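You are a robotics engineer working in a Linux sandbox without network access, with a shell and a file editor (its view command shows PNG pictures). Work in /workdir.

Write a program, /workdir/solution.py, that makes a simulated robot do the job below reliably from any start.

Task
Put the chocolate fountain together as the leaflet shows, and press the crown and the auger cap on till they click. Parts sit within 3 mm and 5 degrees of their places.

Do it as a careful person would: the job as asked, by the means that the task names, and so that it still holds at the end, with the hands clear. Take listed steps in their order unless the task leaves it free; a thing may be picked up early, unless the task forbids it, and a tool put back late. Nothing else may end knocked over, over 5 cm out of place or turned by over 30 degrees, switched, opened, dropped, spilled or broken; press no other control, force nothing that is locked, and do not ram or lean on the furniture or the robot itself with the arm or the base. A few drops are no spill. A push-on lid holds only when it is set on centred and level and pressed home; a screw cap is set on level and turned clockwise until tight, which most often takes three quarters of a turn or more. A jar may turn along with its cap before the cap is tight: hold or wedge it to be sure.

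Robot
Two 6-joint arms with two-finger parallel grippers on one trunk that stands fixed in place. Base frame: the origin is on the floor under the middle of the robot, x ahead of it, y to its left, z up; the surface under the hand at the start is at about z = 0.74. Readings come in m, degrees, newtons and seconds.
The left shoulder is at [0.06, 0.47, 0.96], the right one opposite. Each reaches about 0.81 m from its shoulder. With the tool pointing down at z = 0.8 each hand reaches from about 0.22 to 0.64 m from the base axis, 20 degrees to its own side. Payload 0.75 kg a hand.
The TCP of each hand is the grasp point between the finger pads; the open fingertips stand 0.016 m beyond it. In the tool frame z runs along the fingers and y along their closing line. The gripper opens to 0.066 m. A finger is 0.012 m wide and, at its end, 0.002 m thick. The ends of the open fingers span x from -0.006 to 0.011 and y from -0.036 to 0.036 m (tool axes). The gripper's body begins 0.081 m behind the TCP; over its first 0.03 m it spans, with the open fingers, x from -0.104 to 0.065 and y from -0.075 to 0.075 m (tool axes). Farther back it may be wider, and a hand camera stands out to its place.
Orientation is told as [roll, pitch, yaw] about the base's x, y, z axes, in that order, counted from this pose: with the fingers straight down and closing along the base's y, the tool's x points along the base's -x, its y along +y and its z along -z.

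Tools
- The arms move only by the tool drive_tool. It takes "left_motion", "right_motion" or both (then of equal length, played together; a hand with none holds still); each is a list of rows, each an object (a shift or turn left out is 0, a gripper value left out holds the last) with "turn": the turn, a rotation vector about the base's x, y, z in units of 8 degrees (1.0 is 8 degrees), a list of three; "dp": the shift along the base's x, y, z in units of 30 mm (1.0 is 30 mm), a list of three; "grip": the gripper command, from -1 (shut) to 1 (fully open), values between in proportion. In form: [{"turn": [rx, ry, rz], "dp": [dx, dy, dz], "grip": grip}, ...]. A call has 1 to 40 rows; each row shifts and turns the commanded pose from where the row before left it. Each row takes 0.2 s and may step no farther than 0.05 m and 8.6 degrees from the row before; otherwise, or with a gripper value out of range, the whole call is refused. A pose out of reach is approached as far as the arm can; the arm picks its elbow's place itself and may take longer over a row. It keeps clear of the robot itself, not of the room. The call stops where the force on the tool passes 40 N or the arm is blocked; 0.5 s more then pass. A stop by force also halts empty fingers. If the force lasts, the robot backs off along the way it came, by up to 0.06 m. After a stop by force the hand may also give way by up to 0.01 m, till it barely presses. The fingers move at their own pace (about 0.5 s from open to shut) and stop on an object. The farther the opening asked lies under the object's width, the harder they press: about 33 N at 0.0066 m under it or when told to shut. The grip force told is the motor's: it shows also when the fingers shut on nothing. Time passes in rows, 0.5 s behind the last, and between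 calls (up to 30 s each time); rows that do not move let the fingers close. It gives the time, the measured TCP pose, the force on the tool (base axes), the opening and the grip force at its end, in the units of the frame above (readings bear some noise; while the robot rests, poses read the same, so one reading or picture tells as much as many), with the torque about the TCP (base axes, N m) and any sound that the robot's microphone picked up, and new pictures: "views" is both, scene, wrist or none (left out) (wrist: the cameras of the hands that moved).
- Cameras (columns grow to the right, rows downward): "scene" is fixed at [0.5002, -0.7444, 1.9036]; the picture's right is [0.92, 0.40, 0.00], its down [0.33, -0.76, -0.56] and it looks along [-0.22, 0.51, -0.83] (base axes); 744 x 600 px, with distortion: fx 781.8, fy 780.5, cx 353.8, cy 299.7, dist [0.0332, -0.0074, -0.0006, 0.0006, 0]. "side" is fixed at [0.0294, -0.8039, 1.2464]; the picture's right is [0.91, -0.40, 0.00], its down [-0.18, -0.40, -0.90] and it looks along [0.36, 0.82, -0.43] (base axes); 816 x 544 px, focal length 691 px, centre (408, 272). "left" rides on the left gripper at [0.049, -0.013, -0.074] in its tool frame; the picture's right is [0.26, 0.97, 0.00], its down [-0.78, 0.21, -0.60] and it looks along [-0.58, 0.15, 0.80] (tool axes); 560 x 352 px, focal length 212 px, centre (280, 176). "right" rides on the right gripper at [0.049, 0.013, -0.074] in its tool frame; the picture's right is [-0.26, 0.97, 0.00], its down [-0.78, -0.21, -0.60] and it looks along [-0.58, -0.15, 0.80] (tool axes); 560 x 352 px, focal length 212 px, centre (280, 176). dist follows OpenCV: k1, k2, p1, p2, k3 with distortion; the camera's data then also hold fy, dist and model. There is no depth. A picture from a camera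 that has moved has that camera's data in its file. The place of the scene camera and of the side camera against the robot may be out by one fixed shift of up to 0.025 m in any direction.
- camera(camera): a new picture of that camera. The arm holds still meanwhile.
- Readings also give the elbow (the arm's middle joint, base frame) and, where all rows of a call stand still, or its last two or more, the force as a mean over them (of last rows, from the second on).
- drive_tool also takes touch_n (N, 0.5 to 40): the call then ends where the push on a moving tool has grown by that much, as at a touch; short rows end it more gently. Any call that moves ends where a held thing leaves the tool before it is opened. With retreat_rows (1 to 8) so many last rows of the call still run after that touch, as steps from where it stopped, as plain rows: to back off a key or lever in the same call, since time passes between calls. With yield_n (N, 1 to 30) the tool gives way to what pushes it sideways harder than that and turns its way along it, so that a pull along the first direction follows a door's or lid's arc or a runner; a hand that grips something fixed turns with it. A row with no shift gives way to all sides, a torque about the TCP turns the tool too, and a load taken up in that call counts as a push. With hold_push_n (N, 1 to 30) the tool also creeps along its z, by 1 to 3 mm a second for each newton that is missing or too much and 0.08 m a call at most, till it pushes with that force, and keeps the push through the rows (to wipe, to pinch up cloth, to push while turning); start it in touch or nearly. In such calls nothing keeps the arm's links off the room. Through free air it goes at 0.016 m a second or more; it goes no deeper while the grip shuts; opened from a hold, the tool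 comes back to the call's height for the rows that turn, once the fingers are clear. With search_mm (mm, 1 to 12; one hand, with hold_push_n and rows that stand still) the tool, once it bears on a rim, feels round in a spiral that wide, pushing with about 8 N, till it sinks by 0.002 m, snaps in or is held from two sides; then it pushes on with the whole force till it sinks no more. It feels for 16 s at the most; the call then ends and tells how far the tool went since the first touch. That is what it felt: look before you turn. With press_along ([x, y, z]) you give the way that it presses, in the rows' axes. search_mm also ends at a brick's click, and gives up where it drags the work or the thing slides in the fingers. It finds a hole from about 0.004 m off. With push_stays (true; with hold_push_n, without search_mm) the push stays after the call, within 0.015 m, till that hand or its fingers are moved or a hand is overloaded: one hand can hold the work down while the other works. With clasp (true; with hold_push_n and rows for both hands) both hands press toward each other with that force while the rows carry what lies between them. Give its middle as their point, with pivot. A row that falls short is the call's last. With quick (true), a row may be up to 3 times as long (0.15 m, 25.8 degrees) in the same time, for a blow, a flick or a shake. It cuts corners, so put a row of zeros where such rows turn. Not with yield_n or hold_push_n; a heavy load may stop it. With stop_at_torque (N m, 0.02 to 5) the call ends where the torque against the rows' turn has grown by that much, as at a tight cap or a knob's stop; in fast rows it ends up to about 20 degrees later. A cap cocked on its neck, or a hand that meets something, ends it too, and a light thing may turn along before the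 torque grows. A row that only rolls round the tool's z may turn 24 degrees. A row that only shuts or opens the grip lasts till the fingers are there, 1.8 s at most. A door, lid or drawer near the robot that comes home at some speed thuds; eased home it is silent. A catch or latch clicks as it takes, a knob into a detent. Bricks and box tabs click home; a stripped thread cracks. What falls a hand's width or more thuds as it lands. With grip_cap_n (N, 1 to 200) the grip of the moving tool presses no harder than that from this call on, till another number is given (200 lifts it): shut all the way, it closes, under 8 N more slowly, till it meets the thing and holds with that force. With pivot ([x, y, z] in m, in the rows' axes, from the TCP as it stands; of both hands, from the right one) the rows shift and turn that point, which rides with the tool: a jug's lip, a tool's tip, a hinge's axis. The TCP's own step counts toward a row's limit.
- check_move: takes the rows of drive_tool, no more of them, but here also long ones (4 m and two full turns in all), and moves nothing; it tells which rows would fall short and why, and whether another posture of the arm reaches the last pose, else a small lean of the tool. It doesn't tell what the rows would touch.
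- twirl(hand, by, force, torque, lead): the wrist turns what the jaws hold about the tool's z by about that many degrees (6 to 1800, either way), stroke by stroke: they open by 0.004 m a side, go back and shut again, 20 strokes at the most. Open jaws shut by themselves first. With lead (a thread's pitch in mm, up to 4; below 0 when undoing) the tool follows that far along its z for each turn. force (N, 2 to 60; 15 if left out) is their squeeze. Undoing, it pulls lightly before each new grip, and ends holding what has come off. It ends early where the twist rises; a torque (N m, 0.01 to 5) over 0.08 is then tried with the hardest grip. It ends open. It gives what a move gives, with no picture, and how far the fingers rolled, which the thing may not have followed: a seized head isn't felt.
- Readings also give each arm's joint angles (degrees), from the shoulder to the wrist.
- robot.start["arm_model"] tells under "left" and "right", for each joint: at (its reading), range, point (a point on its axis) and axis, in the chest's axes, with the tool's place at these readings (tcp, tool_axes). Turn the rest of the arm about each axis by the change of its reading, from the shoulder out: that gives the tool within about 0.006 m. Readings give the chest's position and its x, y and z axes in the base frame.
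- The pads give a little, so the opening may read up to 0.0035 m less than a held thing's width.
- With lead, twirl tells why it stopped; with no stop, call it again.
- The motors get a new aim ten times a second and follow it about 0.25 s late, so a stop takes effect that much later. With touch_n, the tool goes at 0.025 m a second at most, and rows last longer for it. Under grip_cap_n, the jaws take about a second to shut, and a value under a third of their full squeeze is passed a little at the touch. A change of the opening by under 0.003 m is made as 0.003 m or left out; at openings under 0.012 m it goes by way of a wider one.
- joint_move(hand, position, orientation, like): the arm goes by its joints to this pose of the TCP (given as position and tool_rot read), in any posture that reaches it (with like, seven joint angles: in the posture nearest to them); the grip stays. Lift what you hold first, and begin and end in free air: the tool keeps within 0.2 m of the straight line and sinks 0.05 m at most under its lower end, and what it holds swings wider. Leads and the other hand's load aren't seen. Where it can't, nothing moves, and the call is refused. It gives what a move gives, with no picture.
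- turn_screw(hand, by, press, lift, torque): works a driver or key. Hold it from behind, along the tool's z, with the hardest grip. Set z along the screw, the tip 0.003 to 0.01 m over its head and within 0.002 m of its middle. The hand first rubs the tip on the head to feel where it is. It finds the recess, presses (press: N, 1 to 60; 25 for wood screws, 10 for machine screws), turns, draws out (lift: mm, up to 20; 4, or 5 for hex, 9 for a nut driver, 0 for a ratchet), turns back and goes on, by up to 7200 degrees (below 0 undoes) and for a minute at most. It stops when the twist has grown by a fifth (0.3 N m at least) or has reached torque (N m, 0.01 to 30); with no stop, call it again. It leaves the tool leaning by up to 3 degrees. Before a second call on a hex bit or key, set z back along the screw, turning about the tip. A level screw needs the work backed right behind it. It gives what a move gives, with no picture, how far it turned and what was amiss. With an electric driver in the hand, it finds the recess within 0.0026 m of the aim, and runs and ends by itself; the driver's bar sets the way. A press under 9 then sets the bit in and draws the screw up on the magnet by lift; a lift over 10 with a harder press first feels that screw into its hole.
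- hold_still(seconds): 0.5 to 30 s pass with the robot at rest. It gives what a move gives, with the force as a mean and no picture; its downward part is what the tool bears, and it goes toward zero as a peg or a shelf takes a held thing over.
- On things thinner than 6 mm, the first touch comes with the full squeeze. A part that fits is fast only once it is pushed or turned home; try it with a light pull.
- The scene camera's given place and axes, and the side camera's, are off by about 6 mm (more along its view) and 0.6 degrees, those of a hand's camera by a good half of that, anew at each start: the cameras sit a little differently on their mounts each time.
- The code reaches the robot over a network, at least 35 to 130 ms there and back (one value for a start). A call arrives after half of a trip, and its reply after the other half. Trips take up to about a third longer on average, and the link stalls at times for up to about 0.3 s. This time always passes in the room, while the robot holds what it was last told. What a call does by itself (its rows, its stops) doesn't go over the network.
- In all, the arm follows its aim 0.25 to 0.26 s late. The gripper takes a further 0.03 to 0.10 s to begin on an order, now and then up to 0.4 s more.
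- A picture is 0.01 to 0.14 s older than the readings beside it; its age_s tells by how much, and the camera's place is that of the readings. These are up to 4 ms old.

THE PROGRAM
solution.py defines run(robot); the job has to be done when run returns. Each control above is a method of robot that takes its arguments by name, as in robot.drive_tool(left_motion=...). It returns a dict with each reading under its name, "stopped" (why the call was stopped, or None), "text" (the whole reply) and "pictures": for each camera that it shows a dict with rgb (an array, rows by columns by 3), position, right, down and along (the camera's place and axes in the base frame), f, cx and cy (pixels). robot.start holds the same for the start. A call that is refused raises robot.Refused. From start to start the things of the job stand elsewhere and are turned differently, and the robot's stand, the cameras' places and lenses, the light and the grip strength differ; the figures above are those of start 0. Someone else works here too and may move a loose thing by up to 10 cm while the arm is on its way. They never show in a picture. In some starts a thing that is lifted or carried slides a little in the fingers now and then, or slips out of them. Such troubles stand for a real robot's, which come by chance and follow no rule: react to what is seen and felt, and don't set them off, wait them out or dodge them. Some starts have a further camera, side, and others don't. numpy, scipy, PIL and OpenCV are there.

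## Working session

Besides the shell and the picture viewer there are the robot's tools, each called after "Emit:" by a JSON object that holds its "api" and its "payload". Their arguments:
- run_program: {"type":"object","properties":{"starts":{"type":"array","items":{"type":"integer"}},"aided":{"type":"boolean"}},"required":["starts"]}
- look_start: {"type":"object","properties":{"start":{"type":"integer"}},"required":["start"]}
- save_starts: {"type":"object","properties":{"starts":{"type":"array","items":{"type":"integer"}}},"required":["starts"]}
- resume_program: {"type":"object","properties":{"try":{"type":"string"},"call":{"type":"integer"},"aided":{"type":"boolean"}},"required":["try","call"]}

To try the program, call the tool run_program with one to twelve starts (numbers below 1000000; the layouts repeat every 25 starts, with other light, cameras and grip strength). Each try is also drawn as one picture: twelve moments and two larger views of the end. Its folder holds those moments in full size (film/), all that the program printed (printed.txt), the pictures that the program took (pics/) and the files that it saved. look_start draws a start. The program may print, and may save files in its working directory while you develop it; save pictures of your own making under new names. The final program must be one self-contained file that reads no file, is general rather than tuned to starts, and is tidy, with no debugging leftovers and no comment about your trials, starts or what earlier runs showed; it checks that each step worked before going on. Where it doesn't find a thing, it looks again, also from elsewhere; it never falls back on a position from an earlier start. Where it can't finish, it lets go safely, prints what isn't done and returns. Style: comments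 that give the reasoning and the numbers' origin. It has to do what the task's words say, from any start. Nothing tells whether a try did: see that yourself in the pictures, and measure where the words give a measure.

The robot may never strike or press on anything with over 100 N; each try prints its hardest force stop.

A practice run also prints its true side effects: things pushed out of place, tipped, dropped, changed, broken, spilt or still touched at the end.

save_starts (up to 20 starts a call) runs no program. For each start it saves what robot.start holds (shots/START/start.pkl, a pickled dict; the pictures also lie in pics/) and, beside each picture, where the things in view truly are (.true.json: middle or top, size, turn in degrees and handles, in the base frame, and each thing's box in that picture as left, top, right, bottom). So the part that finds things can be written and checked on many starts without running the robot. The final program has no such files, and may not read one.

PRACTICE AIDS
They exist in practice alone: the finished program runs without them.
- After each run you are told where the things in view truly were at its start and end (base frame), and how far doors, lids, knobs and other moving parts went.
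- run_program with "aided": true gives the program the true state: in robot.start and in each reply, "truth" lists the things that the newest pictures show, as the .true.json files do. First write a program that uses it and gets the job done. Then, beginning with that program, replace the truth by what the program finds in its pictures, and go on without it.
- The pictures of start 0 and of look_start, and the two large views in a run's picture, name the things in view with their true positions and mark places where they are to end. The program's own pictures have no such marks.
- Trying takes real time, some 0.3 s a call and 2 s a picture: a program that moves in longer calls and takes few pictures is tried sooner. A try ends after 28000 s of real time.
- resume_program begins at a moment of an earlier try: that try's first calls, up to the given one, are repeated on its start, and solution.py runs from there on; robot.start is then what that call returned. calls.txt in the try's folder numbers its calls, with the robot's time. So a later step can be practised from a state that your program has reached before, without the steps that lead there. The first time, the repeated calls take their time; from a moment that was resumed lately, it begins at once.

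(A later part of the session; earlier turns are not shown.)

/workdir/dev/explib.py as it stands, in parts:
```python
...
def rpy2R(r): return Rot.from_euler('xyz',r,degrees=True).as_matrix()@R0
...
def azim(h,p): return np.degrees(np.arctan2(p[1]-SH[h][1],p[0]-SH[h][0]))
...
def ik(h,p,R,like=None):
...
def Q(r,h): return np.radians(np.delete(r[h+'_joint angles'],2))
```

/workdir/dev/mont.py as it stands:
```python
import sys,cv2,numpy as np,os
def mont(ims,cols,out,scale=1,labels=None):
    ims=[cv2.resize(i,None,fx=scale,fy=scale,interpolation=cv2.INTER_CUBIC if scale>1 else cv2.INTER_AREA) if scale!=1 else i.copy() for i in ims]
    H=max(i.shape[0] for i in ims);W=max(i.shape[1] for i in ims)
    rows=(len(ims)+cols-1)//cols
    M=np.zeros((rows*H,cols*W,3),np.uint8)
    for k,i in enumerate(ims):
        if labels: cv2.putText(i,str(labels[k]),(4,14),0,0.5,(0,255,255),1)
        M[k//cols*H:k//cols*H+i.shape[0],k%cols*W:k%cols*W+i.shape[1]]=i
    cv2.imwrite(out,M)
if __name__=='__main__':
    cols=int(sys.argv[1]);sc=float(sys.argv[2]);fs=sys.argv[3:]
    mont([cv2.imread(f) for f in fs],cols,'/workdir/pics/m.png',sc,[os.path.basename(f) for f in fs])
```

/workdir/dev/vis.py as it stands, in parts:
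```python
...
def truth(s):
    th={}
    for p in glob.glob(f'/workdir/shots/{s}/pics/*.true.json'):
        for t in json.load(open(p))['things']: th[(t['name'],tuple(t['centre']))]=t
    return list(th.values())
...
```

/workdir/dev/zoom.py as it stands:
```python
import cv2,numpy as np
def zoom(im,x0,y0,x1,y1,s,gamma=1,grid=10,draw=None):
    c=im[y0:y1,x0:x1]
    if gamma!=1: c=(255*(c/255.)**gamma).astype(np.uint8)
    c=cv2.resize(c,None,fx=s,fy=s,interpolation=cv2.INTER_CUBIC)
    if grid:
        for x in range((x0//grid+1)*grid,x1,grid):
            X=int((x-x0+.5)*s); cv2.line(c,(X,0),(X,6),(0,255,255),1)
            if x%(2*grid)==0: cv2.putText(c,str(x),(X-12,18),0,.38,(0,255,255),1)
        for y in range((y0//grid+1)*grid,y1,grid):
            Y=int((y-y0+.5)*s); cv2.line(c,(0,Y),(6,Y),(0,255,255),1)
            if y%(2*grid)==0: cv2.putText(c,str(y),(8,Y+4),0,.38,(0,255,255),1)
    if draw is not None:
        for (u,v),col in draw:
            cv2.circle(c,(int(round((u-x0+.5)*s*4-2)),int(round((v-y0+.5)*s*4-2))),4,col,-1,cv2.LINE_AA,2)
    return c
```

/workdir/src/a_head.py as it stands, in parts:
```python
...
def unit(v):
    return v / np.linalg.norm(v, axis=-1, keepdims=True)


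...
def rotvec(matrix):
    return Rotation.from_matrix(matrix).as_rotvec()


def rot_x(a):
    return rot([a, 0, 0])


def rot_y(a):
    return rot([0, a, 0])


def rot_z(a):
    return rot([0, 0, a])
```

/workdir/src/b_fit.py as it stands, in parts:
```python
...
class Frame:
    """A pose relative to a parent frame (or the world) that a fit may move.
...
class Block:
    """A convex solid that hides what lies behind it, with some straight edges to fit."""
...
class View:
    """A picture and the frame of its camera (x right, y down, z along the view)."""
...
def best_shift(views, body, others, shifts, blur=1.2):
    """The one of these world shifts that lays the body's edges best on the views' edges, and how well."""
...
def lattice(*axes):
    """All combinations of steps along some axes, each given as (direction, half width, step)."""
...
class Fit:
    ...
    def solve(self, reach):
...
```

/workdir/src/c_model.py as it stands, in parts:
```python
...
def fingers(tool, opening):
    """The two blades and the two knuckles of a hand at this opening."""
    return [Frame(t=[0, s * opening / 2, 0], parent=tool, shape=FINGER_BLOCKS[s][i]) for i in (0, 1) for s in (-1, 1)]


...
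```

```bash
cd /workdir/dev; python - <<'E'
from vis import *
L=pickle.load(open(f'../runs/007_start3/log.pkl','rb')); h='left'
p=[.36,.0,1.06];a=np.radians(X.azim(h,p)); B=rot_z(a)
for i,(n,k,r,c) in enumerate(L):
    if i<2: continue
    qc=X.ik(h,*c[h]); R=X.rpy2R(r[h+'_tool_rot']); q=X.ik(h,np.array(r[h+'_position']),R,qc)
    print(i,len(k.get(h+'_motion',[])),r['time_s'],((c[h][0]-p)@B*1e3).round(1),((r[h+'_position']-c[h][0])@B*1e3).round(1),(rotvec(R@c[h][1].T)@B/DEG).round(1),np.degrees(q-qc).round(2),r['stopped'] or '')
E
```

```text
2 1 2.8 [0. 0. 0.] [  0.2  -0.8 -12.5] [-0.1  1.5  0.1] [ 0.1   1.    0.29 -0.07  0.2   0.31] 
3 1 3.6 [0. 0. 0.] [  0.2  -0.8 -12.6] [-0.1  1.5  0.1] [ 0.1   1.01  0.31 -0.07  0.18  0.31] 
4 1 4.5 [0. 0. 0.] [  0.1  -0.8 -12.7] [-0.1  1.5  0.1] [ 0.09  0.99  0.35 -0.06  0.16  0.3 ] 
5 1 5.3 [0. 0. 0.] [  0.   -0.7 -12.8] [-0.2  1.5  0. ] [0.04 0.98 0.38 0.17 0.13 0.07] 
6 1 6.1 [0. 0. 0.] [  0.   -0.9 -13.1] [-0.2  1.6  0. ] [0.06 1.04 0.32 0.15 0.25 0.11] 
7 1 6.9 [0. 0. 0.] [ -0.   -0.6 -13.1] [-0.1  1.6  0.1] [ 0.08  1.03  0.33 -0.1   0.24  0.24] 
8 1 7.8 [0. 0. 0.] [ -0.   -0.6 -13.1] [-0.1  1.6  0.1] [ 0.08  1.03  0.33 -0.1   0.24  0.24] 
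9 1 8.6 [0. 0. 0.] [ -0.1  -0.5 -13.1] [-0.1  1.6  0.1] [ 0.07  1.01  0.35 -0.09  0.24  0.23] 
10 1 9.4 [-0.   0.1  0. ] [ -0.   -0.5 -13.1] [-0.1  1.6 -0. ] [0.04 1.02 0.34 0.06 0.24 0.02] 
11 1 10.3 [-0.   0.2  0. ] [ -0.1  -0.5 -13.1] [-0.   1.6  0. ] [ 0.09  1.01  0.35 -0.15  0.24  0.22] 
12 1 11.1 [-0.   0.3  0. ] [ -0.2  -0.6 -13.1] [-0.   1.6  0. ] [ 0.09  1.    0.37 -0.16  0.23  0.23] 
13 1 11.9 [-0.   0.4  0. ] [ -0.2  -0.7 -13.1] [-0.   1.6  0. ] [ 0.12  0.99  0.39 -0.19  0.23  0.27] 
14 1 12.7 [-0.   0.5  0. ] [ -0.4  -0.9 -13.2] [ 0.   1.6 -0.1] [ 0.1   0.96  0.44 -0.06  0.2   0.09] 
15 1 13.6 [-0.   0.6  0. ] [ -0.4  -1.  -13.2] [ 0.   1.6 -0.1] [ 0.12  0.96  0.44 -0.08  0.2   0.11] 
16 1 14.4 [-0.   0.7  0. ] [ -0.4  -0.9 -13.2] [ 0.   1.6 -0.1] [ 0.11  0.96  0.45 -0.07  0.19  0.1 ] 
17 1 15.2 [-0.   0.8  0. ] [ -0.4  -1.  -13.2] [0.1 1.6 0. ] [ 0.17  0.96  0.45 -0.31  0.19  0.33] 
18 1 16.1 [-0.   0.9  0. ] [ -0.5  -1.1 -13.1] [0.1 1.6 0. ] [ 0.18  0.94  0.45 -0.32  0.21  0.34] 
19 1 16.9 [-0.  1.  0.] [ -0.5  -1.2 -13.1] [ 0.   1.6 -0.1] [ 0.15  0.94  0.45 -0.11  0.21  0.16] 
20 1 17.7 [-0.   1.1  0. ] [ -0.5  -1.3 -13.1] [ 0.   1.6 -0.1] [ 0.16  0.94  0.45 -0.13  0.21  0.18] 
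21 1 18.5 [-0.   1.2  0. ] [ -0.6  -1.3 -13. ] [ 0.   1.6 -0.1] [ 0.17  0.92  0.46 -0.14  0.22  0.19] 
22 1 19.4 [-0.   1.3  0. ] [ -0.5  -1.3 -13. ] [ 0.   1.6 -0.1] [ 0.17  0.93  0.45 -0.14  0.22  0.19] 
23 1 20.2 [-0.   1.4  0. ] [ -0.4  -0.4 -12.8] [ 0.1  1.6 -0. ] [ 0.1   0.94  0.4  -0.28  0.26  0.19] 
24 1 21.0 [-0.   1.5  0. ] [ -0.6  -0.5 -12.8] [ 0.1  1.6 -0. ] [ 0.12  0.91  0.44 -0.3   0.25  0.22] 
25 1 21.8 [-0.   1.9  0. ] [ -0.5  -0.9 -12.9] [ 0.1  1.6 -0. ] [ 0.17  0.92  0.44 -0.36  0.24  0.29] 
26 1 22.7 [-0.   2.3  0. ] [ -0.6  -1.2 -12.9] [ 0.1  1.6 -0. ] [ 0.21  0.91  0.46 -0.41  0.23  0.37] 
27 1 23.5 [-0.   2.7  0. ] [ -0.6  -1.6 -12.9] [ 0.1  1.6 -0. ] [ 0.27  0.91  0.46 -0.48  0.23  0.46] 
28 1 24.3 [-0.   3.1  0. ] [ -0.6  -1.4 -12.9] [ 0.1  1.6 -0. ] [ 0.24  0.91  0.46 -0.45  0.23  0.42] 
29 1 25.1 [-0.   3.5  0. ] [ -0.6  -1.8 -12.8] [ 0.1  1.6 -0. ] [ 0.3   0.91  0.45 -0.52  0.25  0.51] 
30 1 26.0 [-0.   3.9  0. ] [ -0.8  -0.5 -12.7] [ 0.1  1.6 -0. ] [ 0.12  0.86  0.49 -0.32  0.25  0.22] 
31 1 26.8 [-0.   4.3  0. ] [ -0.8  -0.9 -12.7] [ 0.1  1.6 -0. ] [ 0.18  0.86  0.49 -0.38  0.25  0.31] 
32 1 27.6 [-0.   4.7  0. ] [ -0.8  -1.2 -12.6] [ 0.1  1.6 -0. ] [ 0.22  0.87  0.46 -0.44  0.27  0.39] 
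33 1 28.5 [-0.   5.1  0. ] [ -0.8  -1.6 -12.5] [ 0.1  1.6 -0. ] [ 0.28  0.86  0.45 -0.5   0.28  0.48] 
34 1 29.3 [-0.   5.5  0. ] [ -0.8  -2.  -12.4] [ 0.1  1.5 -0. ] [ 0.33  0.82  0.54 -0.56  0.14  0.56] 
35 1 30.1 [-0.   5.9  0. ] [ -0.8  -1.2 -12.6] [ 0.1  1.5 -0. ] [ 0.22  0.81  0.58 -0.44  0.1   0.38] 
36 1 30.9 [0.  6.3 0. ] [ -1.   -1.2 -12.5] [ 0.1  1.5 -0. ] [ 0.21  0.78  0.62 -0.43  0.1   0.37] 
37 1 31.8 [0.  6.7 0. ] [ -1.   -1.4 -12.5] [ 0.1  1.6 -0. ] [ 0.25  0.81  0.52 -0.47  0.26  0.43] 
38 1 32.6 [0.  7.1 0. ] [ -1.   -1.8 -12.5] [ 0.1  1.6 -0. ] [ 0.3   0.81  0.52 -0.54  0.26  0.52] 
39 1 33.4 [0.  7.5 0. ] [ -0.7  -1.2 -12.6] [ 0.1  1.6 -0. ] [ 0.22  0.87  0.46 -0.45  0.27  0.39] 
40 3 34.6 [0.  9.5 0. ] [ -0.9  -0.5 -12.7] [ 0.1  1.6 -0. ] [ 0.12  0.84  0.52 -0.35  0.24  0.24] 
41 3 35.9 [ 0.  11.5  0. ] [ -1.1  -1.3 -12.8] [ 0.1  1.6 -0.1] [ 0.19  0.8   0.59 -0.27  0.2   0.21] 
42 3 37.1 [ 0.  13.5  0. ] [ -1.1  -0.6 -12.7] [0.1 1.6 0. ] [ 0.12  0.8   0.58 -0.32  0.22  0.27] 
43 3 38.3 [ 0.  15.5  0. ] [ -1.4  -0.6 -12.8] [ 0.1  1.6 -0. ] [ 0.14  0.74  0.67 -0.4   0.17  0.27] 
44 3 39.6 [ 0.  17.5  0. ] [ -1.3  -1.3 -12.6] [ 0.1  1.5 -0. ] [ 0.23  0.72  0.72 -0.5   0.05  0.42] 
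45 3 40.8 [ 0.  19.5  0. ] [ -1.6  -1.6 -12.6] [ 0.1  1.5 -0. ] [ 0.28  0.64  0.82 -0.56  0.01  0.49] 
46 3 42.0 [ 0.  21.5  0. ] [ -1.5  -1.5 -12.6] [0.1 1.5 0. ] [ 0.25  0.68  0.77 -0.48  0.03  0.48] 
47 3 43.2 [ 0.  23.5  0. ] [ -1.6  -0.9 -12.6] [0.1 1.5 0. ] [ 0.17  0.66  0.8  -0.4   0.02  0.35] 
48 3 44.5 [ 0.  25.5  0. ] [ -1.7  -1.  -12.6] [0.1 1.5 0. ] [ 0.19  0.63  0.84 -0.43  0.01  0.38] 
49 3 45.7 [ 0.  27.5  0. ] [ -1.8  -1.  -12.6] [ 0.1  1.5 -0.1] [ 0.15  0.61  0.86 -0.28  0.01  0.15] 
50 4 47.1 [ 0.  25.5  0. ] [ -1.8   1.  -12.5] [ 0.1  1.5 -0.1] [-0.13  0.64  0.81  0.04  0.06 -0.29] 
51 4 48.5 [ 0.  23.5  0. ] [ -1.7   1.9 -12.3] [-0.   1.5  0. ] [-0.23  0.66  0.74  0.09  0.11 -0.26] 
52 4 50.0 [ 0.  21.5  0. ] [ -1.5   1.9 -12.1] [-0.   1.5  0.1] [-0.19  0.69  0.66 -0.06  0.15 -0.03] 
53 4 51.4 [ 0.  19.5  0. ] [ -1.7   2.4 -12.4] [-0.   1.5  0.1] [-0.26  0.66  0.76  0.04  0.08 -0.15] 
54 4 52.8 [ 0.  17.5  0. ] [ -1.4   1.8 -11.9] [-0.   1.5  0. ] [-0.22  0.69  0.62  0.1   0.19 -0.24] 
55 4 54.3 [ 0.  15.5  0. ] [ -1.2   2.3 -11.9] [0.1 1.5 0. ] [-0.28  0.74  0.55  0.13  0.22 -0.37] 
56 4 55.7 [ 0.  13.5  0. ] [ -1.1   1.5 -11.8] [0.1 1.5 0.1] [-0.12  0.74  0.53 -0.15  0.22  0.04] 
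57 4 57.1 [ 0.  11.5  0. ] [ -0.8   1.4 -11.7] [-0.   1.4  0.1] [-0.13  0.75  0.54 -0.08  0.11  0.05] 
58 4 58.5 [0.  9.5 0. ] [ -0.9   1.7 -11.7] [-0.   1.4  0. ] [-0.2   0.73  0.57  0.13  0.1  -0.24] 
59 4 60.0 [0.  7.5 0. ] [ -0.9   1.4 -11.7] [0.1 1.4 0.1] [-0.12  0.74  0.56 -0.12  0.1   0.03] 
60 1 60.8 [ 0.   7.5 -1. ] [ -0.9   1.4 -10.6] [0.1 1.4 0.1] [-0.12  0.71  0.39 -0.13  0.3   0.04] 
61 1 61.6 [ 0.   7.5 -2. ] [-0.6  1.3 -9.5] [0.1 1.3 0.1] [-0.1   0.7   0.24 -0.14  0.36  0.06] 
62 1 62.4 [ 0.   7.5 -3. ] [-0.3  1.3 -8.2] [0.1 1.2 0.1] [-0.11  0.67  0.07 -0.13  0.45  0.05] 
63 1 63.3 [ 0.   7.5 -4. ] [ 0.1  1.2 -7. ] [0.1 1.1 0.1] [-0.09  0.67 -0.12 -0.15  0.54  0.08] 
64 1 64.1 [ 0.   7.5 -5. ] [ 0.2  1.2 -7.2] [0.1 1.  0. ] [-0.13  0.67 -0.02  0.01  0.35 -0.15] 
65 1 65.0 [ 0.   7.5 -6. ] [ 0.4  0.8 -6.6] [0.1 0.9 0.1] [-0.04  0.64 -0.06 -0.21  0.31  0.18] 
66 1 65.8 [ 0.   7.5 -7. ] [ 0.5  0.6 -5.9] [0.1 0.9 0. ] [-0.04  0.64 -0.19 -0.09  0.45  0.  ] 
67 1 66.6 [ 0.   7.5 -8. ] [ 0.4  0.7 -5.8] [0.1 0.9 0.1] [-0.01  0.61 -0.16 -0.3   0.45  0.19] 
68 1 67.4 [ 0.   7.5 -9. ] [-0.1  0.7 -7.1] [0.1 1.  0.1] [-0.02  0.61  0.04 -0.29  0.34  0.18] 
69 1 68.3 [  0.    7.5 -10. ] [-0.1  0.7 -6.3] [0.1 1.  0.1] [-0.02  0.58 -0.08 -0.3   0.49  0.19] 
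70 1 69.1 [  0.    7.5 -11. ] [ 0.3  0.7 -5.1] [0.1 0.9 0.1] [-0.02  0.57 -0.25 -0.3   0.57  0.19] 
71 1 69.9 [  0.    7.5 -12. ] [ 0.1  0.8 -5. ] [0.1 0.8 0.1] [-0.02  0.49 -0.1  -0.29  0.41  0.18] 
72 1 70.9 [  0.    7.5 -13. ] [ 0.5  0.7 -4.5] [0.1 0.7 0.1] [-0.01  0.52 -0.19 -0.3   0.37  0.19] 
73 1 71.9 [  0.    7.5 -14. ] [ 0.2  0.6 -5.3] [0.1 0.7 0.1] [ 0.    0.49  0.01 -0.32  0.2   0.22] 
74 1 72.7 [  0.    7.5 -15. ] [ 0.4  0.7 -4.9] [0.1 0.8 0.1] [-0.01  0.55 -0.21 -0.31  0.45  0.21] 
75 3 74.0 [  0.    7.5 -24. ] [ 0.8  0.8 -4.6] [0.1 0.7 0.1] [-0.02  0.59 -0.27 -0.3   0.38  0.2 ] 
76 3 75.2 [  0.    7.5 -33. ] [-0.5  0.8 -4.2] [0.1 0.7 0.1] [-0.03  0.34  0.01 -0.31  0.35  0.21] 
77 3 76.5 [  0.    7.5 -42. ] [ 0.2  0.7 -3.7] [0.1 0.7 0.1] [-0.01  0.46 -0.27 -0.36  0.5   0.27] 
78 3 77.7 [  0.    7.5 -51. ] [-0.6  0.7 -3.8] [0.1 0.7 0.1] [-0.01  0.33 -0.06 -0.36  0.43  0.27] 
79 3 78.9 [  0.    7.5 -60. ] [-0.2  0.4 -3.5] [0.1 0.7 0.1] [ 0.02  0.39 -0.21 -0.45  0.52  0.38] 
80 3 80.1 [  0.    7.5 -69. ] [-0.1  0.7 -4. ] [0.1 0.7 0.1] [-0.01  0.43 -0.17 -0.42  0.44  0.34] 
81 3 81.4 [  0.    7.5 -78. ] [-0.6  0.6 -5.2] [ 0.1  0.7 -0. ] [-0.04  0.44  0.06 -0.21  0.2   0.05] 
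82 3 82.6 [  0.    7.5 -87. ] [-0.8  0.5 -4.5] [0.1 0.7 0.1] [ 0.01  0.36  0.03 -0.51  0.3   0.44] 
83 3 83.8 [  0.    7.5 -96. ] [-1.1  0.4 -4.6] [ 0.1  0.7 -0. ] [-0.01  0.34  0.09 -0.29  0.27  0.15] 
84 3 85.0 [   0.     7.5 -105. ] [-0.7  0.5 -4.2] [ 0.1  0.7 -0. ] [-0.02  0.38 -0.06 -0.31  0.38  0.16] 
```

```bash
cd /workdir/dev; python - <<'E'
from vis import *
for s in range(25):
    T=truth(s); b=[t for t in T if t['name']=='fountain base']
    if not b: print(s,'nobase'); continue
    b=b[0]['centre']
    P=[t for t in T if t['name'].split()[-1] in 'base bearing auger tower tier spacer crown cap'.split() and 'mill' not in t['name'] and 'carousel' not in t['name']]
    L=sorted([t for t in T if t['name']=='leaflet'],key=lambda t:-t['centre'][1])
    print(s,b[:2],len(P),'maxx L %.3f R %.3f'%tuple(max(t['centre'][0]+t['size'][0]/2-b[0] for t in P if sg*(t['centre'][1]-b[1])>0) for sg in (1,-1)),[(round(t['centre'][0]-b[0],3),round(t['centre'][1]-b[1],3),int(t['yaw'])) for t in L], 'y %.3f %.3f'%(min(t['centre'][1]-b[1] for t in P),max(t['centre'][1]-b[1] for t in P)))
E
python mont.py 2 1 ../shots/{3,4,7,12}/pics/000_side.png
```

```text
0 [0.361, 0.009] 11 maxx L 0.078 R 0.100 [(0.215, 0.206, 90), (0.223, -0.219, -90)] y -0.368 0.333
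1 [0.459, -0.06] 11 maxx L 0.054 R 0.092 [(0.21, -0.225, -90)] y -0.373 0.339
2 [0.385, 0.0] 11 maxx L 0.058 R 0.080 [(0.191, 0.215, 90), (0.21, -0.22, -90)] y -0.413 0.376
3 [0.435, 0.0] 11 maxx L 0.071 R 0.072 [(0.203, -0.238, -89)] y -0.346 0.342
4 [0.444, 0.043] 11 maxx L 0.113 R 0.122 [(0.232, 0.222, 90), (0.252, -0.214, -87)] y -0.388 0.313
5 [0.379, -0.145] 11 maxx L 0.068 R 0.080 [(0.197, 0.21, 90), (0.209, -0.231, -89)] y -0.371 0.384
6 [0.383, -0.043] 11 maxx L 0.053 R 0.100 [(0.193, 0.208, 90), (0.23, -0.246, -90)] y -0.421 0.343
7 [0.43, 0.03] 11 maxx L 0.059 R 0.088 [(0.196, 0.235, 90), (0.227, -0.226, -91)] y -0.409 0.392
8 [0.435, 0.05] 11 maxx L 0.032 R 0.084 [(0.191, 0.215, 90), (0.22, -0.222, -86)] y -0.375 0.370
9 [0.385, -0.1] 11 maxx L 0.005 R 0.065 [(0.191, 0.215, 90), (0.205, -0.23, -89)] y -0.351 0.401
10 [0.426, 0.053] 11 maxx L 0.055 R 0.057 [(0.2, 0.212, 90), (0.208, -0.213, -90)] y -0.423 0.366
11 [0.485, 0.05] 11 maxx L 0.023 R 0.068 [] y -0.413 0.314
12 [0.421, -0.008] 11 maxx L 0.061 R 0.087 [(0.205, 0.223, 90), (0.221, -0.22, -92)] y -0.347 0.378
13 [0.383, -0.016] 11 maxx L 0.051 R 0.102 [(0.193, 0.231, 90), (0.22, -0.228, -88)] y -0.361 0.344
14 [0.396, 0.048] 11 maxx L 0.095 R 0.105 [(0.23, 0.217, 90), (0.222, -0.25, -89)] y -0.360 0.355
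15 [0.432, -0.121] 11 maxx L 0.072 R 0.068 [(0.194, 0.236, 90), (0.209, -0.206, -91)] y -0.357 0.326
16 [0.485, 0.05] 11 maxx L 0.047 R 0.100 [(0.191, 0.215, 90), (0.229, -0.231, -88)] y -0.420 0.364
17 [0.362, 0.064] 11 maxx L 0.076 R 0.091 [(0.214, 0.201, 90), (0.24, -0.245, -88)] y -0.396 0.319
18 [0.485, -0.05] 11 maxx L 0.055 R 0.081 [(0.191, 0.215, 90), (0.226, -0.245, -88)] y -0.416 0.388
19 [0.36, -0.028] 11 maxx L 0.082 R 0.115 [(0.216, 0.243, 90), (0.237, -0.211, -91)] y -0.385 0.385
20 [0.385, 0.0] 11 maxx L 0.048 R 0.083 [(0.191, 0.215, 90), (0.222, -0.242, -85)] y -0.322 0.330
21 [0.517, 0.024] 11 maxx L 0.071 R 0.084 [] y -0.337 0.308
22 [0.473, -0.047] 11 maxx L 0.074 R 0.092 [(0.203, 0.212, 90), (0.237, -0.239, -94)] y -0.321 0.353
23 [0.415, 0.029] 11 maxx L 0.139 R 0.150 [(0.261, 0.236, 90), (0.288, -0.214, -85)] y -0.309 0.382
24 [0.385, -0.05] 11 maxx L 0.071 R 0.086 [(0.191, 0.215, 90), (0.206, -0.217, -89)] y -0.387 0.378
```

View /workdir/pics/m.png

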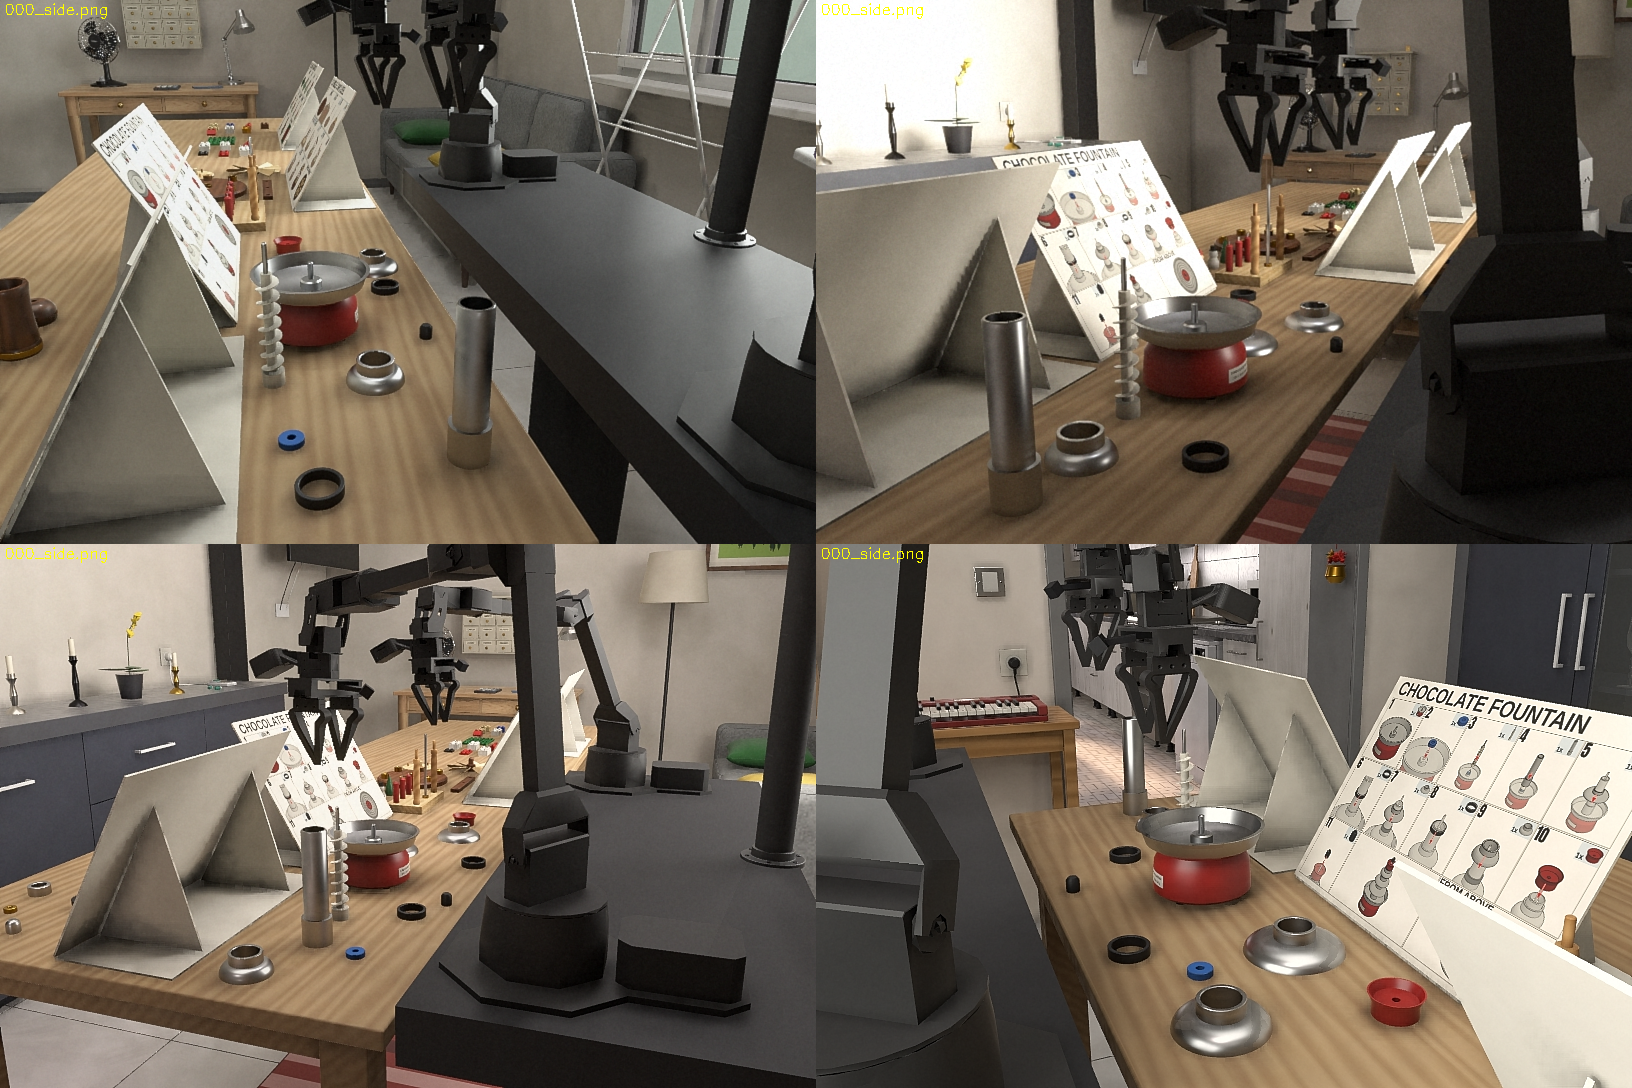

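```bash
cd /workdir/dev; python - <<'E'
from vis import *
def feats(q):
    a1=q[1]+np.arctan2(.06,.3); a2=q[1]+q[2]-np.pi/2; a3=a2+q[4]
    e=.306*np.sin(a1); w=.3*np.cos(a2); t=np.cos(a3)
    return np.array([0,(e*1.3+w*.75+.05*t)/.5,(np.cos(a2)+.25*t),0,t,0])
for f in ('005_start2','006_start3','006_start4'):
    L=pickle.load(open(f'../runs/{f}/log.pkl','rb'))
    for h in SIDE:
        D=[]
        for (n0,k0,r0,c0),(n,k,r,c) in zip(L[1:],L[2:]):
            if n!='drive_tool' or h+'_motion' not in k or n0=='joint_move': continue
            qc=X.ik(h,*c[h]); 
            if qc is None or any('reach' in x for x in r): continue
            row=[x for x in k[h+'_motion'] if any(x['dp']) or any(x.get('turn',[0]))]
            if not row: continue
            row=row[-1]; qp=X.ik(h,c[h][0]-np.array(row['dp'])*.03,rot(-np.array(row.get('turn',[0,0,0]))*8*DEG)@c[h][1])
            if qp is None: continue
            q=X.Q(r,h); D.append((np.degrees(q-qc),np.degrees(qc-qp),feats(q),np.degrees(q-X.Q(r0,h))))
        if len(D)<10: continue
        lag,dq,F,mv=map(np.array,zip(*D))
        for j in range(6):
            m=(abs(dq[:,j])>.15)&(mv[:,j]*np.sign(dq[:,j])>.1)&(abs(lag[:,j])<3)
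            if m.sum()<6: continue
            s=np.sign(dq[m,j]); A=np.c_[s*0+1,F[m,j],-s,-s*abs(F[m,j])]
            x=np.linalg.solve(A.T@A+np.diag([0,.03,0,.03]),A.T@lag[m,j]); print(f,h,j,m.sum(),x.round(2),'rms %.2f'%(lag[m,j]-A@x).std(),'F %.2f..%.2f'%(F[m,j].min(),F[m,j].max()))
E
```

```text
005_start2 left 0 7 [-0.1   0.   -0.03  0.  ] rms 0.26 F 0.00..0.00
005_start2 left 1 24 [0.06 1.23 0.25 0.64] rms 0.13 F -0.01..1.00
005_start2 left 2 26 [-0.04  0.4   0.36  0.13] rms 0.18 F 0.31..1.19
005_start2 left 4 28 [ 0.1   0.41  0.22 -0.04] rms 0.23 F -0.18..1.00
005_start2 right 0 6 [0.35 0.   0.14 0.  ] rms 0.32 F 0.00..0.00
005_start2 right 1 24 [-0.1   1.41  0.32  0.51] rms 0.17 F 0.13..0.98
005_start2 right 2 23 [ 0.08  0.23  0.59 -0.09] rms 0.15 F 0.08..1.18
005_start2 right 4 23 [0.19 0.31 0.23 0.06] rms 0.23 F -0.18..0.80
006_start3 left 0 67 [0.01 0.   0.09 0.  ] rms 0.11 F 0.00..0.00
006_start3 left 1 53 [0.4  0.79 0.25 0.63] rms 0.12 F 0.41..0.84
006_start3 left 2 56 [-0.26  0.62  0.47 -0.16] rms 0.13 F 0.93..1.17
006_start3 left 3 63 [-0.01  0.    0.16  0.  ] rms 0.20 F 0.00..0.00
006_start3 left 4 69 [ 0.13  0.12  0.22 -0.04] rms 0.14 F -0.11..0.73
006_start3 left 5 60 [-0.01  0.   -0.01  0.  ] rms 0.24 F 0.00..0.00
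006_start4 left 0 71 [0.04 0.   0.15 0.  ] rms 0.10 F 0.00..0.00
006_start4 left 1 47 [0.15 1.23 0.26 0.63] rms 0.10 F 0.41..0.85
006_start4 left 2 58 [ 0.27  0.07  0.45 -0.17] rms 0.16 F 0.93..1.16
006_start4 left 3 59 [0.03 0.   0.07 0.  ] rms 0.19 F 0.00..0.00
006_start4 left 4 67 [ 0.07  0.33  0.28 -0.11] rms 0.16 F -0.10..0.73
006_start4 left 5 64 [0.01 0.   0.11 0.  ] rms 0.24 F 0.00..0.00
```

```bash
cd /workdir; df -h . | tail -1; python - <<'E'
import pickle
L=pickle.load(open('runs/005_start2/log.pkl','rb'))
print([k for k in L[-1][2]]); print(L[-1][2]['text'][:600]); print(L[40][2]['text'])
L=pickle.load(open('runs/004_start0/log.pkl','rb'))
for i,l in enumerate(L):
    if any('reach' in k for k in l[2]) or l[2]['stopped']: print(i,l[2]['text'][:700]); break
E
cat > src/d_arm.py <<'E'
# ---------------------------------------------------------------------------
# The arms
# ---------------------------------------------------------------------------

# Lengths and joint ranges as in robot.start["arm_model"]; the ranges less a margin.
SHOULDER = np.array([0.06, 0.47, 0.96])
UPPER_ARM, FOREARM, HAND = np.array([0.06, 0.0, 0.30]), 0.30, 0.1998
LOWEST = np.radians([-170, -98, 6, -170, -100, -170])
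HIGHEST = np.radians([170, 66, 174, 170, 121, 170])
FINGERS_DOWN = np.diag([-1.0, 1.0, -1.0])
WIDEST = 0.066
TCP = np.zeros(3)
STILL = {"dp": [0.0, 0.0, 0.0]}


def forward(shoulder, q):
    """Axes and place of the tool at these joint angles, and its Jacobian."""
    upper = rot_z(q[0]) @ rot_y(q[1])
    fore = upper @ rot_y(q[2] - np.pi / 2)
    wrist_axes = fore @ rot_x(q[3]) @ rot_y(q[4])
    elbow = shoulder + upper @ UPPER_ARM
    wrist = elbow + fore[:, 0] * FOREARM
    tcp = wrist + wrist_axes[:, 0] * HAND
    axes = np.array([UP, upper[:, 1], upper[:, 1], fore[:, 0], wrist_axes[:, 1], wrist_axes[:, 0]])
    levers = tcp - np.array([shoulder, shoulder, elbow, wrist, wrist, wrist])
    return wrist_axes @ rot_x(q[5]) @ rot_y(np.pi / 2), tcp, np.vstack([np.cross(axes, levers).T, axes.T])


def backward(shoulder, target, tilt, roll=0.0, point=TCP):
    """Joint angles that bring a point of the tool to the target, and whether it is well within reach.

    The forearm is never rolled, so the hand points straight away from the
    shoulder, `tilt` above straight down.  As all parts are round that is
    freedom enough, and the wrist never has to flip.
    """
    lever = rot_y(-tilt) @ FINGERS_DOWN @ rot_z(roll) @ (point + HAND * UP)
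    x, y, z = target - shoulder
    away = np.sqrt(max(x * x + y * y - lever[1] ** 2, 1e-6))
    out, up = away - lever[0], z - lever[2]
    a, b = np.linalg.norm(UPPER_ARM), FOREARM
    span = np.clip(np.hypot(out, up), 0.05, a + b - 2 * MM)
    upper = np.arctan2(up, out) + np.arccos((a * a + span * span - b * b) / (2 * a * span))
    fore = np.arctan2(up, out) - np.arccos((b * b + span * span - a * a) / (2 * b * span))
    lean = np.pi / 2 - upper - np.arctan2(UPPER_ARM[0], UPPER_ARM[2])
    q = np.array([np.arctan2(y, x) - np.arctan2(lever[1], away), lean, np.pi / 2 - fore - lean, 0,
                  np.pi / 2 + fore - tilt, roll])
    return q, bool(span < a + b - 12 * MM and (q > LOWEST).all() and (q < HIGHEST).all())


def upright(axis):
    """The tilt and roll at which this direction of the tool points up."""
    # With the fingers nearly straight down, rolling hardly moves the direction.
    roll = np.arctan2(axis[1], -axis[0]) if axis[0] < -0.15 else 0.0
    turned = rot_z(roll) @ axis
    return np.arctan2(-turned[0], -turned[2]), roll


class Lag:
    """How far each joint comes to rest from its aim: it sags, and friction holds it back.

    Both grow with the weight that the joint bears.  The first guess (degrees)
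    is a mean of step responses; a Kalman filter follows the arm at hand.
    """

    def __init__(self):
        self.terms = np.radians([[0, 0, 0.13, 0], [0.1, 1.22, 0.27, 0.6], [0.03, 0.33, 0.4, 0],
                                 [0, 0, 0.15, 0], [0.12, 0.3, 0.23, 0], [0, 0, 0.1, 0]])
        self.cov = np.tile(np.eye(4) * (0.08 * DEG) ** 2, (6, 1, 1))

    @staticmethod
    def factors(q, way):
        upper, fore, hand = np.sin(q[1] + 0.2), np.sin(q[1] + q[2]), np.sin(q[1] + q[2] + q[4])
        load = np.array([0, 0.8 * upper + 0.45 * fore + 0.1 * hand, fore + 0.25 * hand, 0, hand, 0])
        return np.c_[np.ones(6), load, -way, -way * abs(load)]

    def expected(self, q, way):
        return (self.factors(q, way) * self.terms).sum(1)

    def learn(self, q, way, lag, joints):
        factors, miss = self.factors(q, way), lag - self.expected(q, way)
        for j in np.flatnonzero(joints & (abs(miss) < 0.7 * DEG)):
            self.cov[j] += np.eye(4) * (0.02 * DEG) ** 2
            gain = self.cov[j] @ factors[j] / (factors[j] @ self.cov[j] @ factors[j] + (0.13 * DEG) ** 2)
            self.terms[j] += gain * miss[j]
            self.cov[j] -= np.outer(gain, factors[j] @ self.cov[j])


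class Rig:
    """The robot and its newest readings."""

    def __init__(self, robot):
        self.robot, self.reading = robot, dict(robot.start)
        self.arms = [Arm(self, name) for name in SIDE]

    def call(self, tool, **arguments):
        reply = getattr(self.robot, tool)(**arguments)
        self.reading.update(reply)
        return reply


class Arm:
    """One arm.  All its poses and joint angles are true ones: the readings plus the calibrated offsets."""

    def __init__(self, rig, name):
        self.rig, self.name, side = rig, name, SIDE[name]
        self.shoulder = SHOULDER * [1, -side, 1]
        self.mirror = np.array([side, 1, 1, side, 1, side])
        self.offset = np.zeros(6)
        self.lag = Lag()
        self.aim = None    # the commanded joint angles, as the robot counts them; None when not known
        self.mount = self.find_mount()

    def find_mount(self):
        """Where the camera sits on the hand: the fingers' outlines in the first picture tell."""
        side = SIDE[self.name]
        along, right = unit(np.array([-0.577, -side * 0.153, 0.802])), np.array([-side * 0.256, 0.967, 0])
        right = unit(right - along * (right @ along))
        mount = Frame(np.c_[right, np.cross(along, right), along], [0.0485, side * 0.013, -0.0743],
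                      spread=[3.5 * MM] * 3 + [0.25 * DEG] * 3)
        view = View(self.rig.reading["pictures"][self.name], mount)
        lines = FINGER_LINES + [0, self.opening() / 2 / MM, 0]
        tips = Frame(shape=Block(FINGER_BLADE, np.vstack([lines, lines * [1, -1, 1]])))
        shifts = lattice(([1, 0, 0], 11 * MM, MM), ([0, 1, 0], 11 * MM, MM), (UP, 9 * MM, 3 * MM))
        mount.t = mount.t - best_shift([view], tips, [], shifts, blur=2.0)[0]
        Fit([view], [tips])
        return mount.R, mount.t

    def opening(self):
        return self.rig.reading[self.name + "_grip_width"]

    def joints(self):
        """The joint angles; the position reading is finer than theirs and sharpens them."""
        q = np.radians(np.delete(self.rig.reading[self.name + "_joint angles"], 2)) * self.mirror
        _, tcp, J = forward(self.shoulder, q)
        return q + np.linalg.pinv(J[:3]) @ (self.rig.reading[self.name + "_position"] - tcp) + self.offset

    def pose(self):
        return forward(self.shoulder, self.joints())[:2]

    def where(self, point=TCP):
        R, t = self.pose()
        return t + R @ point

    def attitude(self):
        q = self.joints()
        return np.pi - q[1] - q[2] - q[4], q[5]

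    def outward(self, place):
        """The level direction from the shoulder to a place."""
        return unit((place - self.shoulder) * [1, 1, 0])

    def reaches(self, target, tilt, roll=0.0, point=TCP):
        return backward(self.shoulder, target, tilt, roll, point)[1]

    def swing(self, q):
        """Go by the joints; after this the robot's aim is known exactly."""
        aim = q - self.offset
        R, t, _ = forward(self.shoulder, aim)
        self.rig.call("joint_move", hand=self.name, position=t.tolist(),
                      orientation=Rotation.from_matrix(R @ FINGERS_DOWN).as_euler("xyz", degrees=True).tolist(),
                      like=np.insert(np.degrees(aim * self.mirror), 2, 0).tolist())
        self.aim = aim

    def drive(self, aims, opening=None, rest=0):
        """Send rows that take the aim through these joint angles."""
        R, t, _ = forward(self.shoulder, self.aim)
        rows = []
        for aim in aims:
            next_R, next_t, _ = forward(self.shoulder, aim)
            rows.append({"dp": ((next_t - t) / 0.03).tolist(), "turn": (rotvec(next_R @ R.T) / (8 * DEG)).tolist()})
            R, t, self.aim = next_R, next_t, aim
        rows += [dict(STILL) for _ in range(rest)]
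        if opening is not None:
            rows[0]["grip"] = float(np.clip(2 * opening / WIDEST - 1, -1, 1))
        for first in range(0, len(rows), 40):
            reply = self.rig.call("drive_tool", **{self.name + "_motion": rows[first:first + 40]})
        return reply

    def follow(self, path, free=True, **options):
        """Take the joints along a path, aiming ahead of it by what they are going to lag."""
        start = self.joints()
        at, aim, way, run, aims = start.copy(), self.aim.copy(), np.zeros(6), np.zeros(6), []
        for q in path:
            moves = abs(q - at) > 0.05 * DEG
            run = np.where(moves, np.where(np.sign(q - at) == way, run, 0) + abs(q - at), run)
            way = np.where(moves, np.sign(q - at), way)
            aim = np.where(moves, q - self.offset - self.lag.expected(q, way), aim)
            at = np.where(moves, q, at)
            aims.append(aim)
        reply = self.drive(aims, **options)
        if free:
            self.lag.learn(at, way, self.joints() - self.offset - aim, run > 0.5 * DEG)
        return reply

    def move(self, target, tilt=None, roll=0.0, point=TCP, step=0.025, **options):
        """Take a point of the tool straight to the target, by `step` in each fifth of a second."""
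        here, (tilt_now, roll_now) = self.where(point), self.attitude()
        tilt = tilt_now if tilt is None else tilt
        turn = backward(self.shoulder, target, tilt, roll, point)[0][0] - self.joints()[0]
        count = 1 + int(max(np.linalg.norm(target - here) / step,
                            np.linalg.norm([tilt - tilt_now, abs(roll - roll_now) + abs(turn)]) / (4.5 * DEG)))
        path = [backward(self.shoulder, here + s * (target - here), tilt_now + s * (tilt - tilt_now),
                         roll_now + s * (roll - roll_now), point)[0] for s in np.arange(1, count + 1) / count]
        return self.follow(path, **options)

    def settle(self, target, tilt, roll=0.0, point=TCP, within=0.7 * MM, tries=4, **options):
        """Move to the target and correct till the readings put the point there."""
        for _ in range(tries):
            self.move(target, tilt, roll, point, **options)
            miss = target - self.where(point)
            if np.hypot(miss[0], miss[1]) < within and abs(miss[2]) < 2 * within:
                break

    def grip(self, opening):
        return self.drive([], opening=opening, rest=4)

    def look(self, spread=(1.2 * MM,) * 3 + (0.4 * DEG,) * 3):
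        """A picture from the hand; `spread` is what the calibrated joints leave open about its pose."""
        picture = self.rig.call("camera", camera=self.name)["pictures"][self.name]
        tool = Frame(*self.pose(), spread=spread)
        view = View(picture, Frame(*self.mount, parent=tool))
        view.arm, view.q, view.tool, view.fingers = self, self.joints(), tool, fingers(tool, self.opening())
        return view


E
cat > dev/rec.py <<'E'


# ---- development only ----
import pickle as _pk, time as _time, traceback as _tb
class Rec:
    def __init__(s, robot):
        s.r = robot; s.start = robot.start; s.Refused = robot.Refused; s.log = [('start', {}, s.pack(robot.start))]
    def pack(s, r):
        r = dict(r)
        if r.get('pictures'): r['pictures'] = {k: dict(p, rgb=cv2.imencode('.png', np.asarray(p['rgb']))[1]) for k, p in r['pictures'].items()}
        return r
    def __getattr__(s, n):
        def f(**k):
            r = getattr(s.r, n)(**k); s.log.append((n, k, s.pack(r))); return r
        return f
    def save(s): _pk.dump(s.log, open('log.pkl', 'wb'))
_main = run
def run(robot):
    r = Rec(robot)
    try: _main(r)
    except Exception: _tb.print_exc()
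    finally: r.save()
E
cat > dev/build.sh <<'E'
#!/bin/sh
# build.sh [experiment]: development build with a recorder
cd /workdir; cat src/[a-y]_*.py ${1:+dev/$1.py} dev/rec.py > solution.py; python -m py_compile solution.py
E
chmod +x dev/build.sh
cat > dev/e4.py <<'E'
def run(robot):
    rig=Rig(robot)
    def at(a,az,r,z): az=az*DEG*SIDE[a.name]; return np.r_[a.shoulder[:2]+r*np.array([np.cos(az),np.sin(az)]),z]
    for a in rig.arms: a.swing(backward(a.shoulder,at(a,15,.22,1.07),0)[0])
    for a in rig.arms:
        for az,r,z,t in ((12,.22,1.04,0),(45,.24,1.04,0),(64,.36,1.04,5),(60,.47,1.04,0),(58,.42,1.04,30),(38,.33,1.04,22),(12,.30,1.04,15)):
            p=at(a,az,r,z); a.move(p,t*DEG); a.look(); print(((a.where()-p)*1e3).round(1),end='')
        a.move(at(a,15,.22,1.07),0); print()
E
dev/build.sh e4
```

```text
/dev/vda        252G  1.8G   80G   3% /
['stopped', 'text', 'taken', 'truth', 'pictures']
taken
time_s: 70.4
left_position: [0.2785, 0.2019, 1.0387]
left_tool_rot: [-0.1, -43.4, -50.8]
left_force: [-0.9, -0.8, -5.5]
left_ft_torque: [-0.15, -0.08, 0.0]
left_grip_width: 0.066
left_grasp_force: 0.1
left_joint angles: [50.8, -26.9, 0.0, 130.6, 0.0, 33.0, 0.0]
left_elbow: [0.0081, 0.534, 1.254]
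right_position: [0.339, -0.4011, 1.0458]
right_tool_rot: [-0.1, 1.1, 14.1]
right_force: [0.2, -0.3, 0.1]
right_ft_torque: [0.02, 0.0, 0.02]
right_grip_width: 0.0654
right_grasp_force: 0.1
right_joint angles: [14.0, -12.7, 0.0, 106.6, -0.1, 87.3, -0.2]
right_elbow: [0.052, -0.4721, 1.2661]
left joints allow a turn about the tool's z of: [170.0, -170.0]
chest position: [0.0001, 0.0001, 0.9599]
chest axes: [[1.0, 0.0, 0.0], [0.0, 1.0, 0.0], [0.0, 0.0, 1.0]]
44 time_s: 53.0
left_position: [0.2488, 0.251, 1.084]
left_tool_rot: [-0.5, -19.6, -30.2]
left_force: [1.9, -1.6, 0.5]
left_ft_torque: [-0.01, -0.04, 0.03]
left_grip_width: 0.066
left_grasp_force: 0.1
left_joint angles: [54.4, -25.1, 0.0, 112.2, -7.7, 74.9, 24.9]
left_elbow: [0.017, 0.53, 1.257]
right_position: [0.3879, -0.1763, 0.8156]
right_tool_rot: [0.3, -34.0, 42.4]
right_force: [4.4, 3.9, -4.2]
right_ft_torque: [-0.06, 0.12, 0.12]
right_grip_width: 0.066
right_grasp_force: 0.1
right_joint angles: [41.5, 18.9, 0.0, 125.4, 25.5, 2.0, -26.3]
right_elbow: [0.1752, -0.368, 1.2249]
right hand out of reach, approached as far as the arm can: row 2 (row 2: the arm can't take that pose from this po
```

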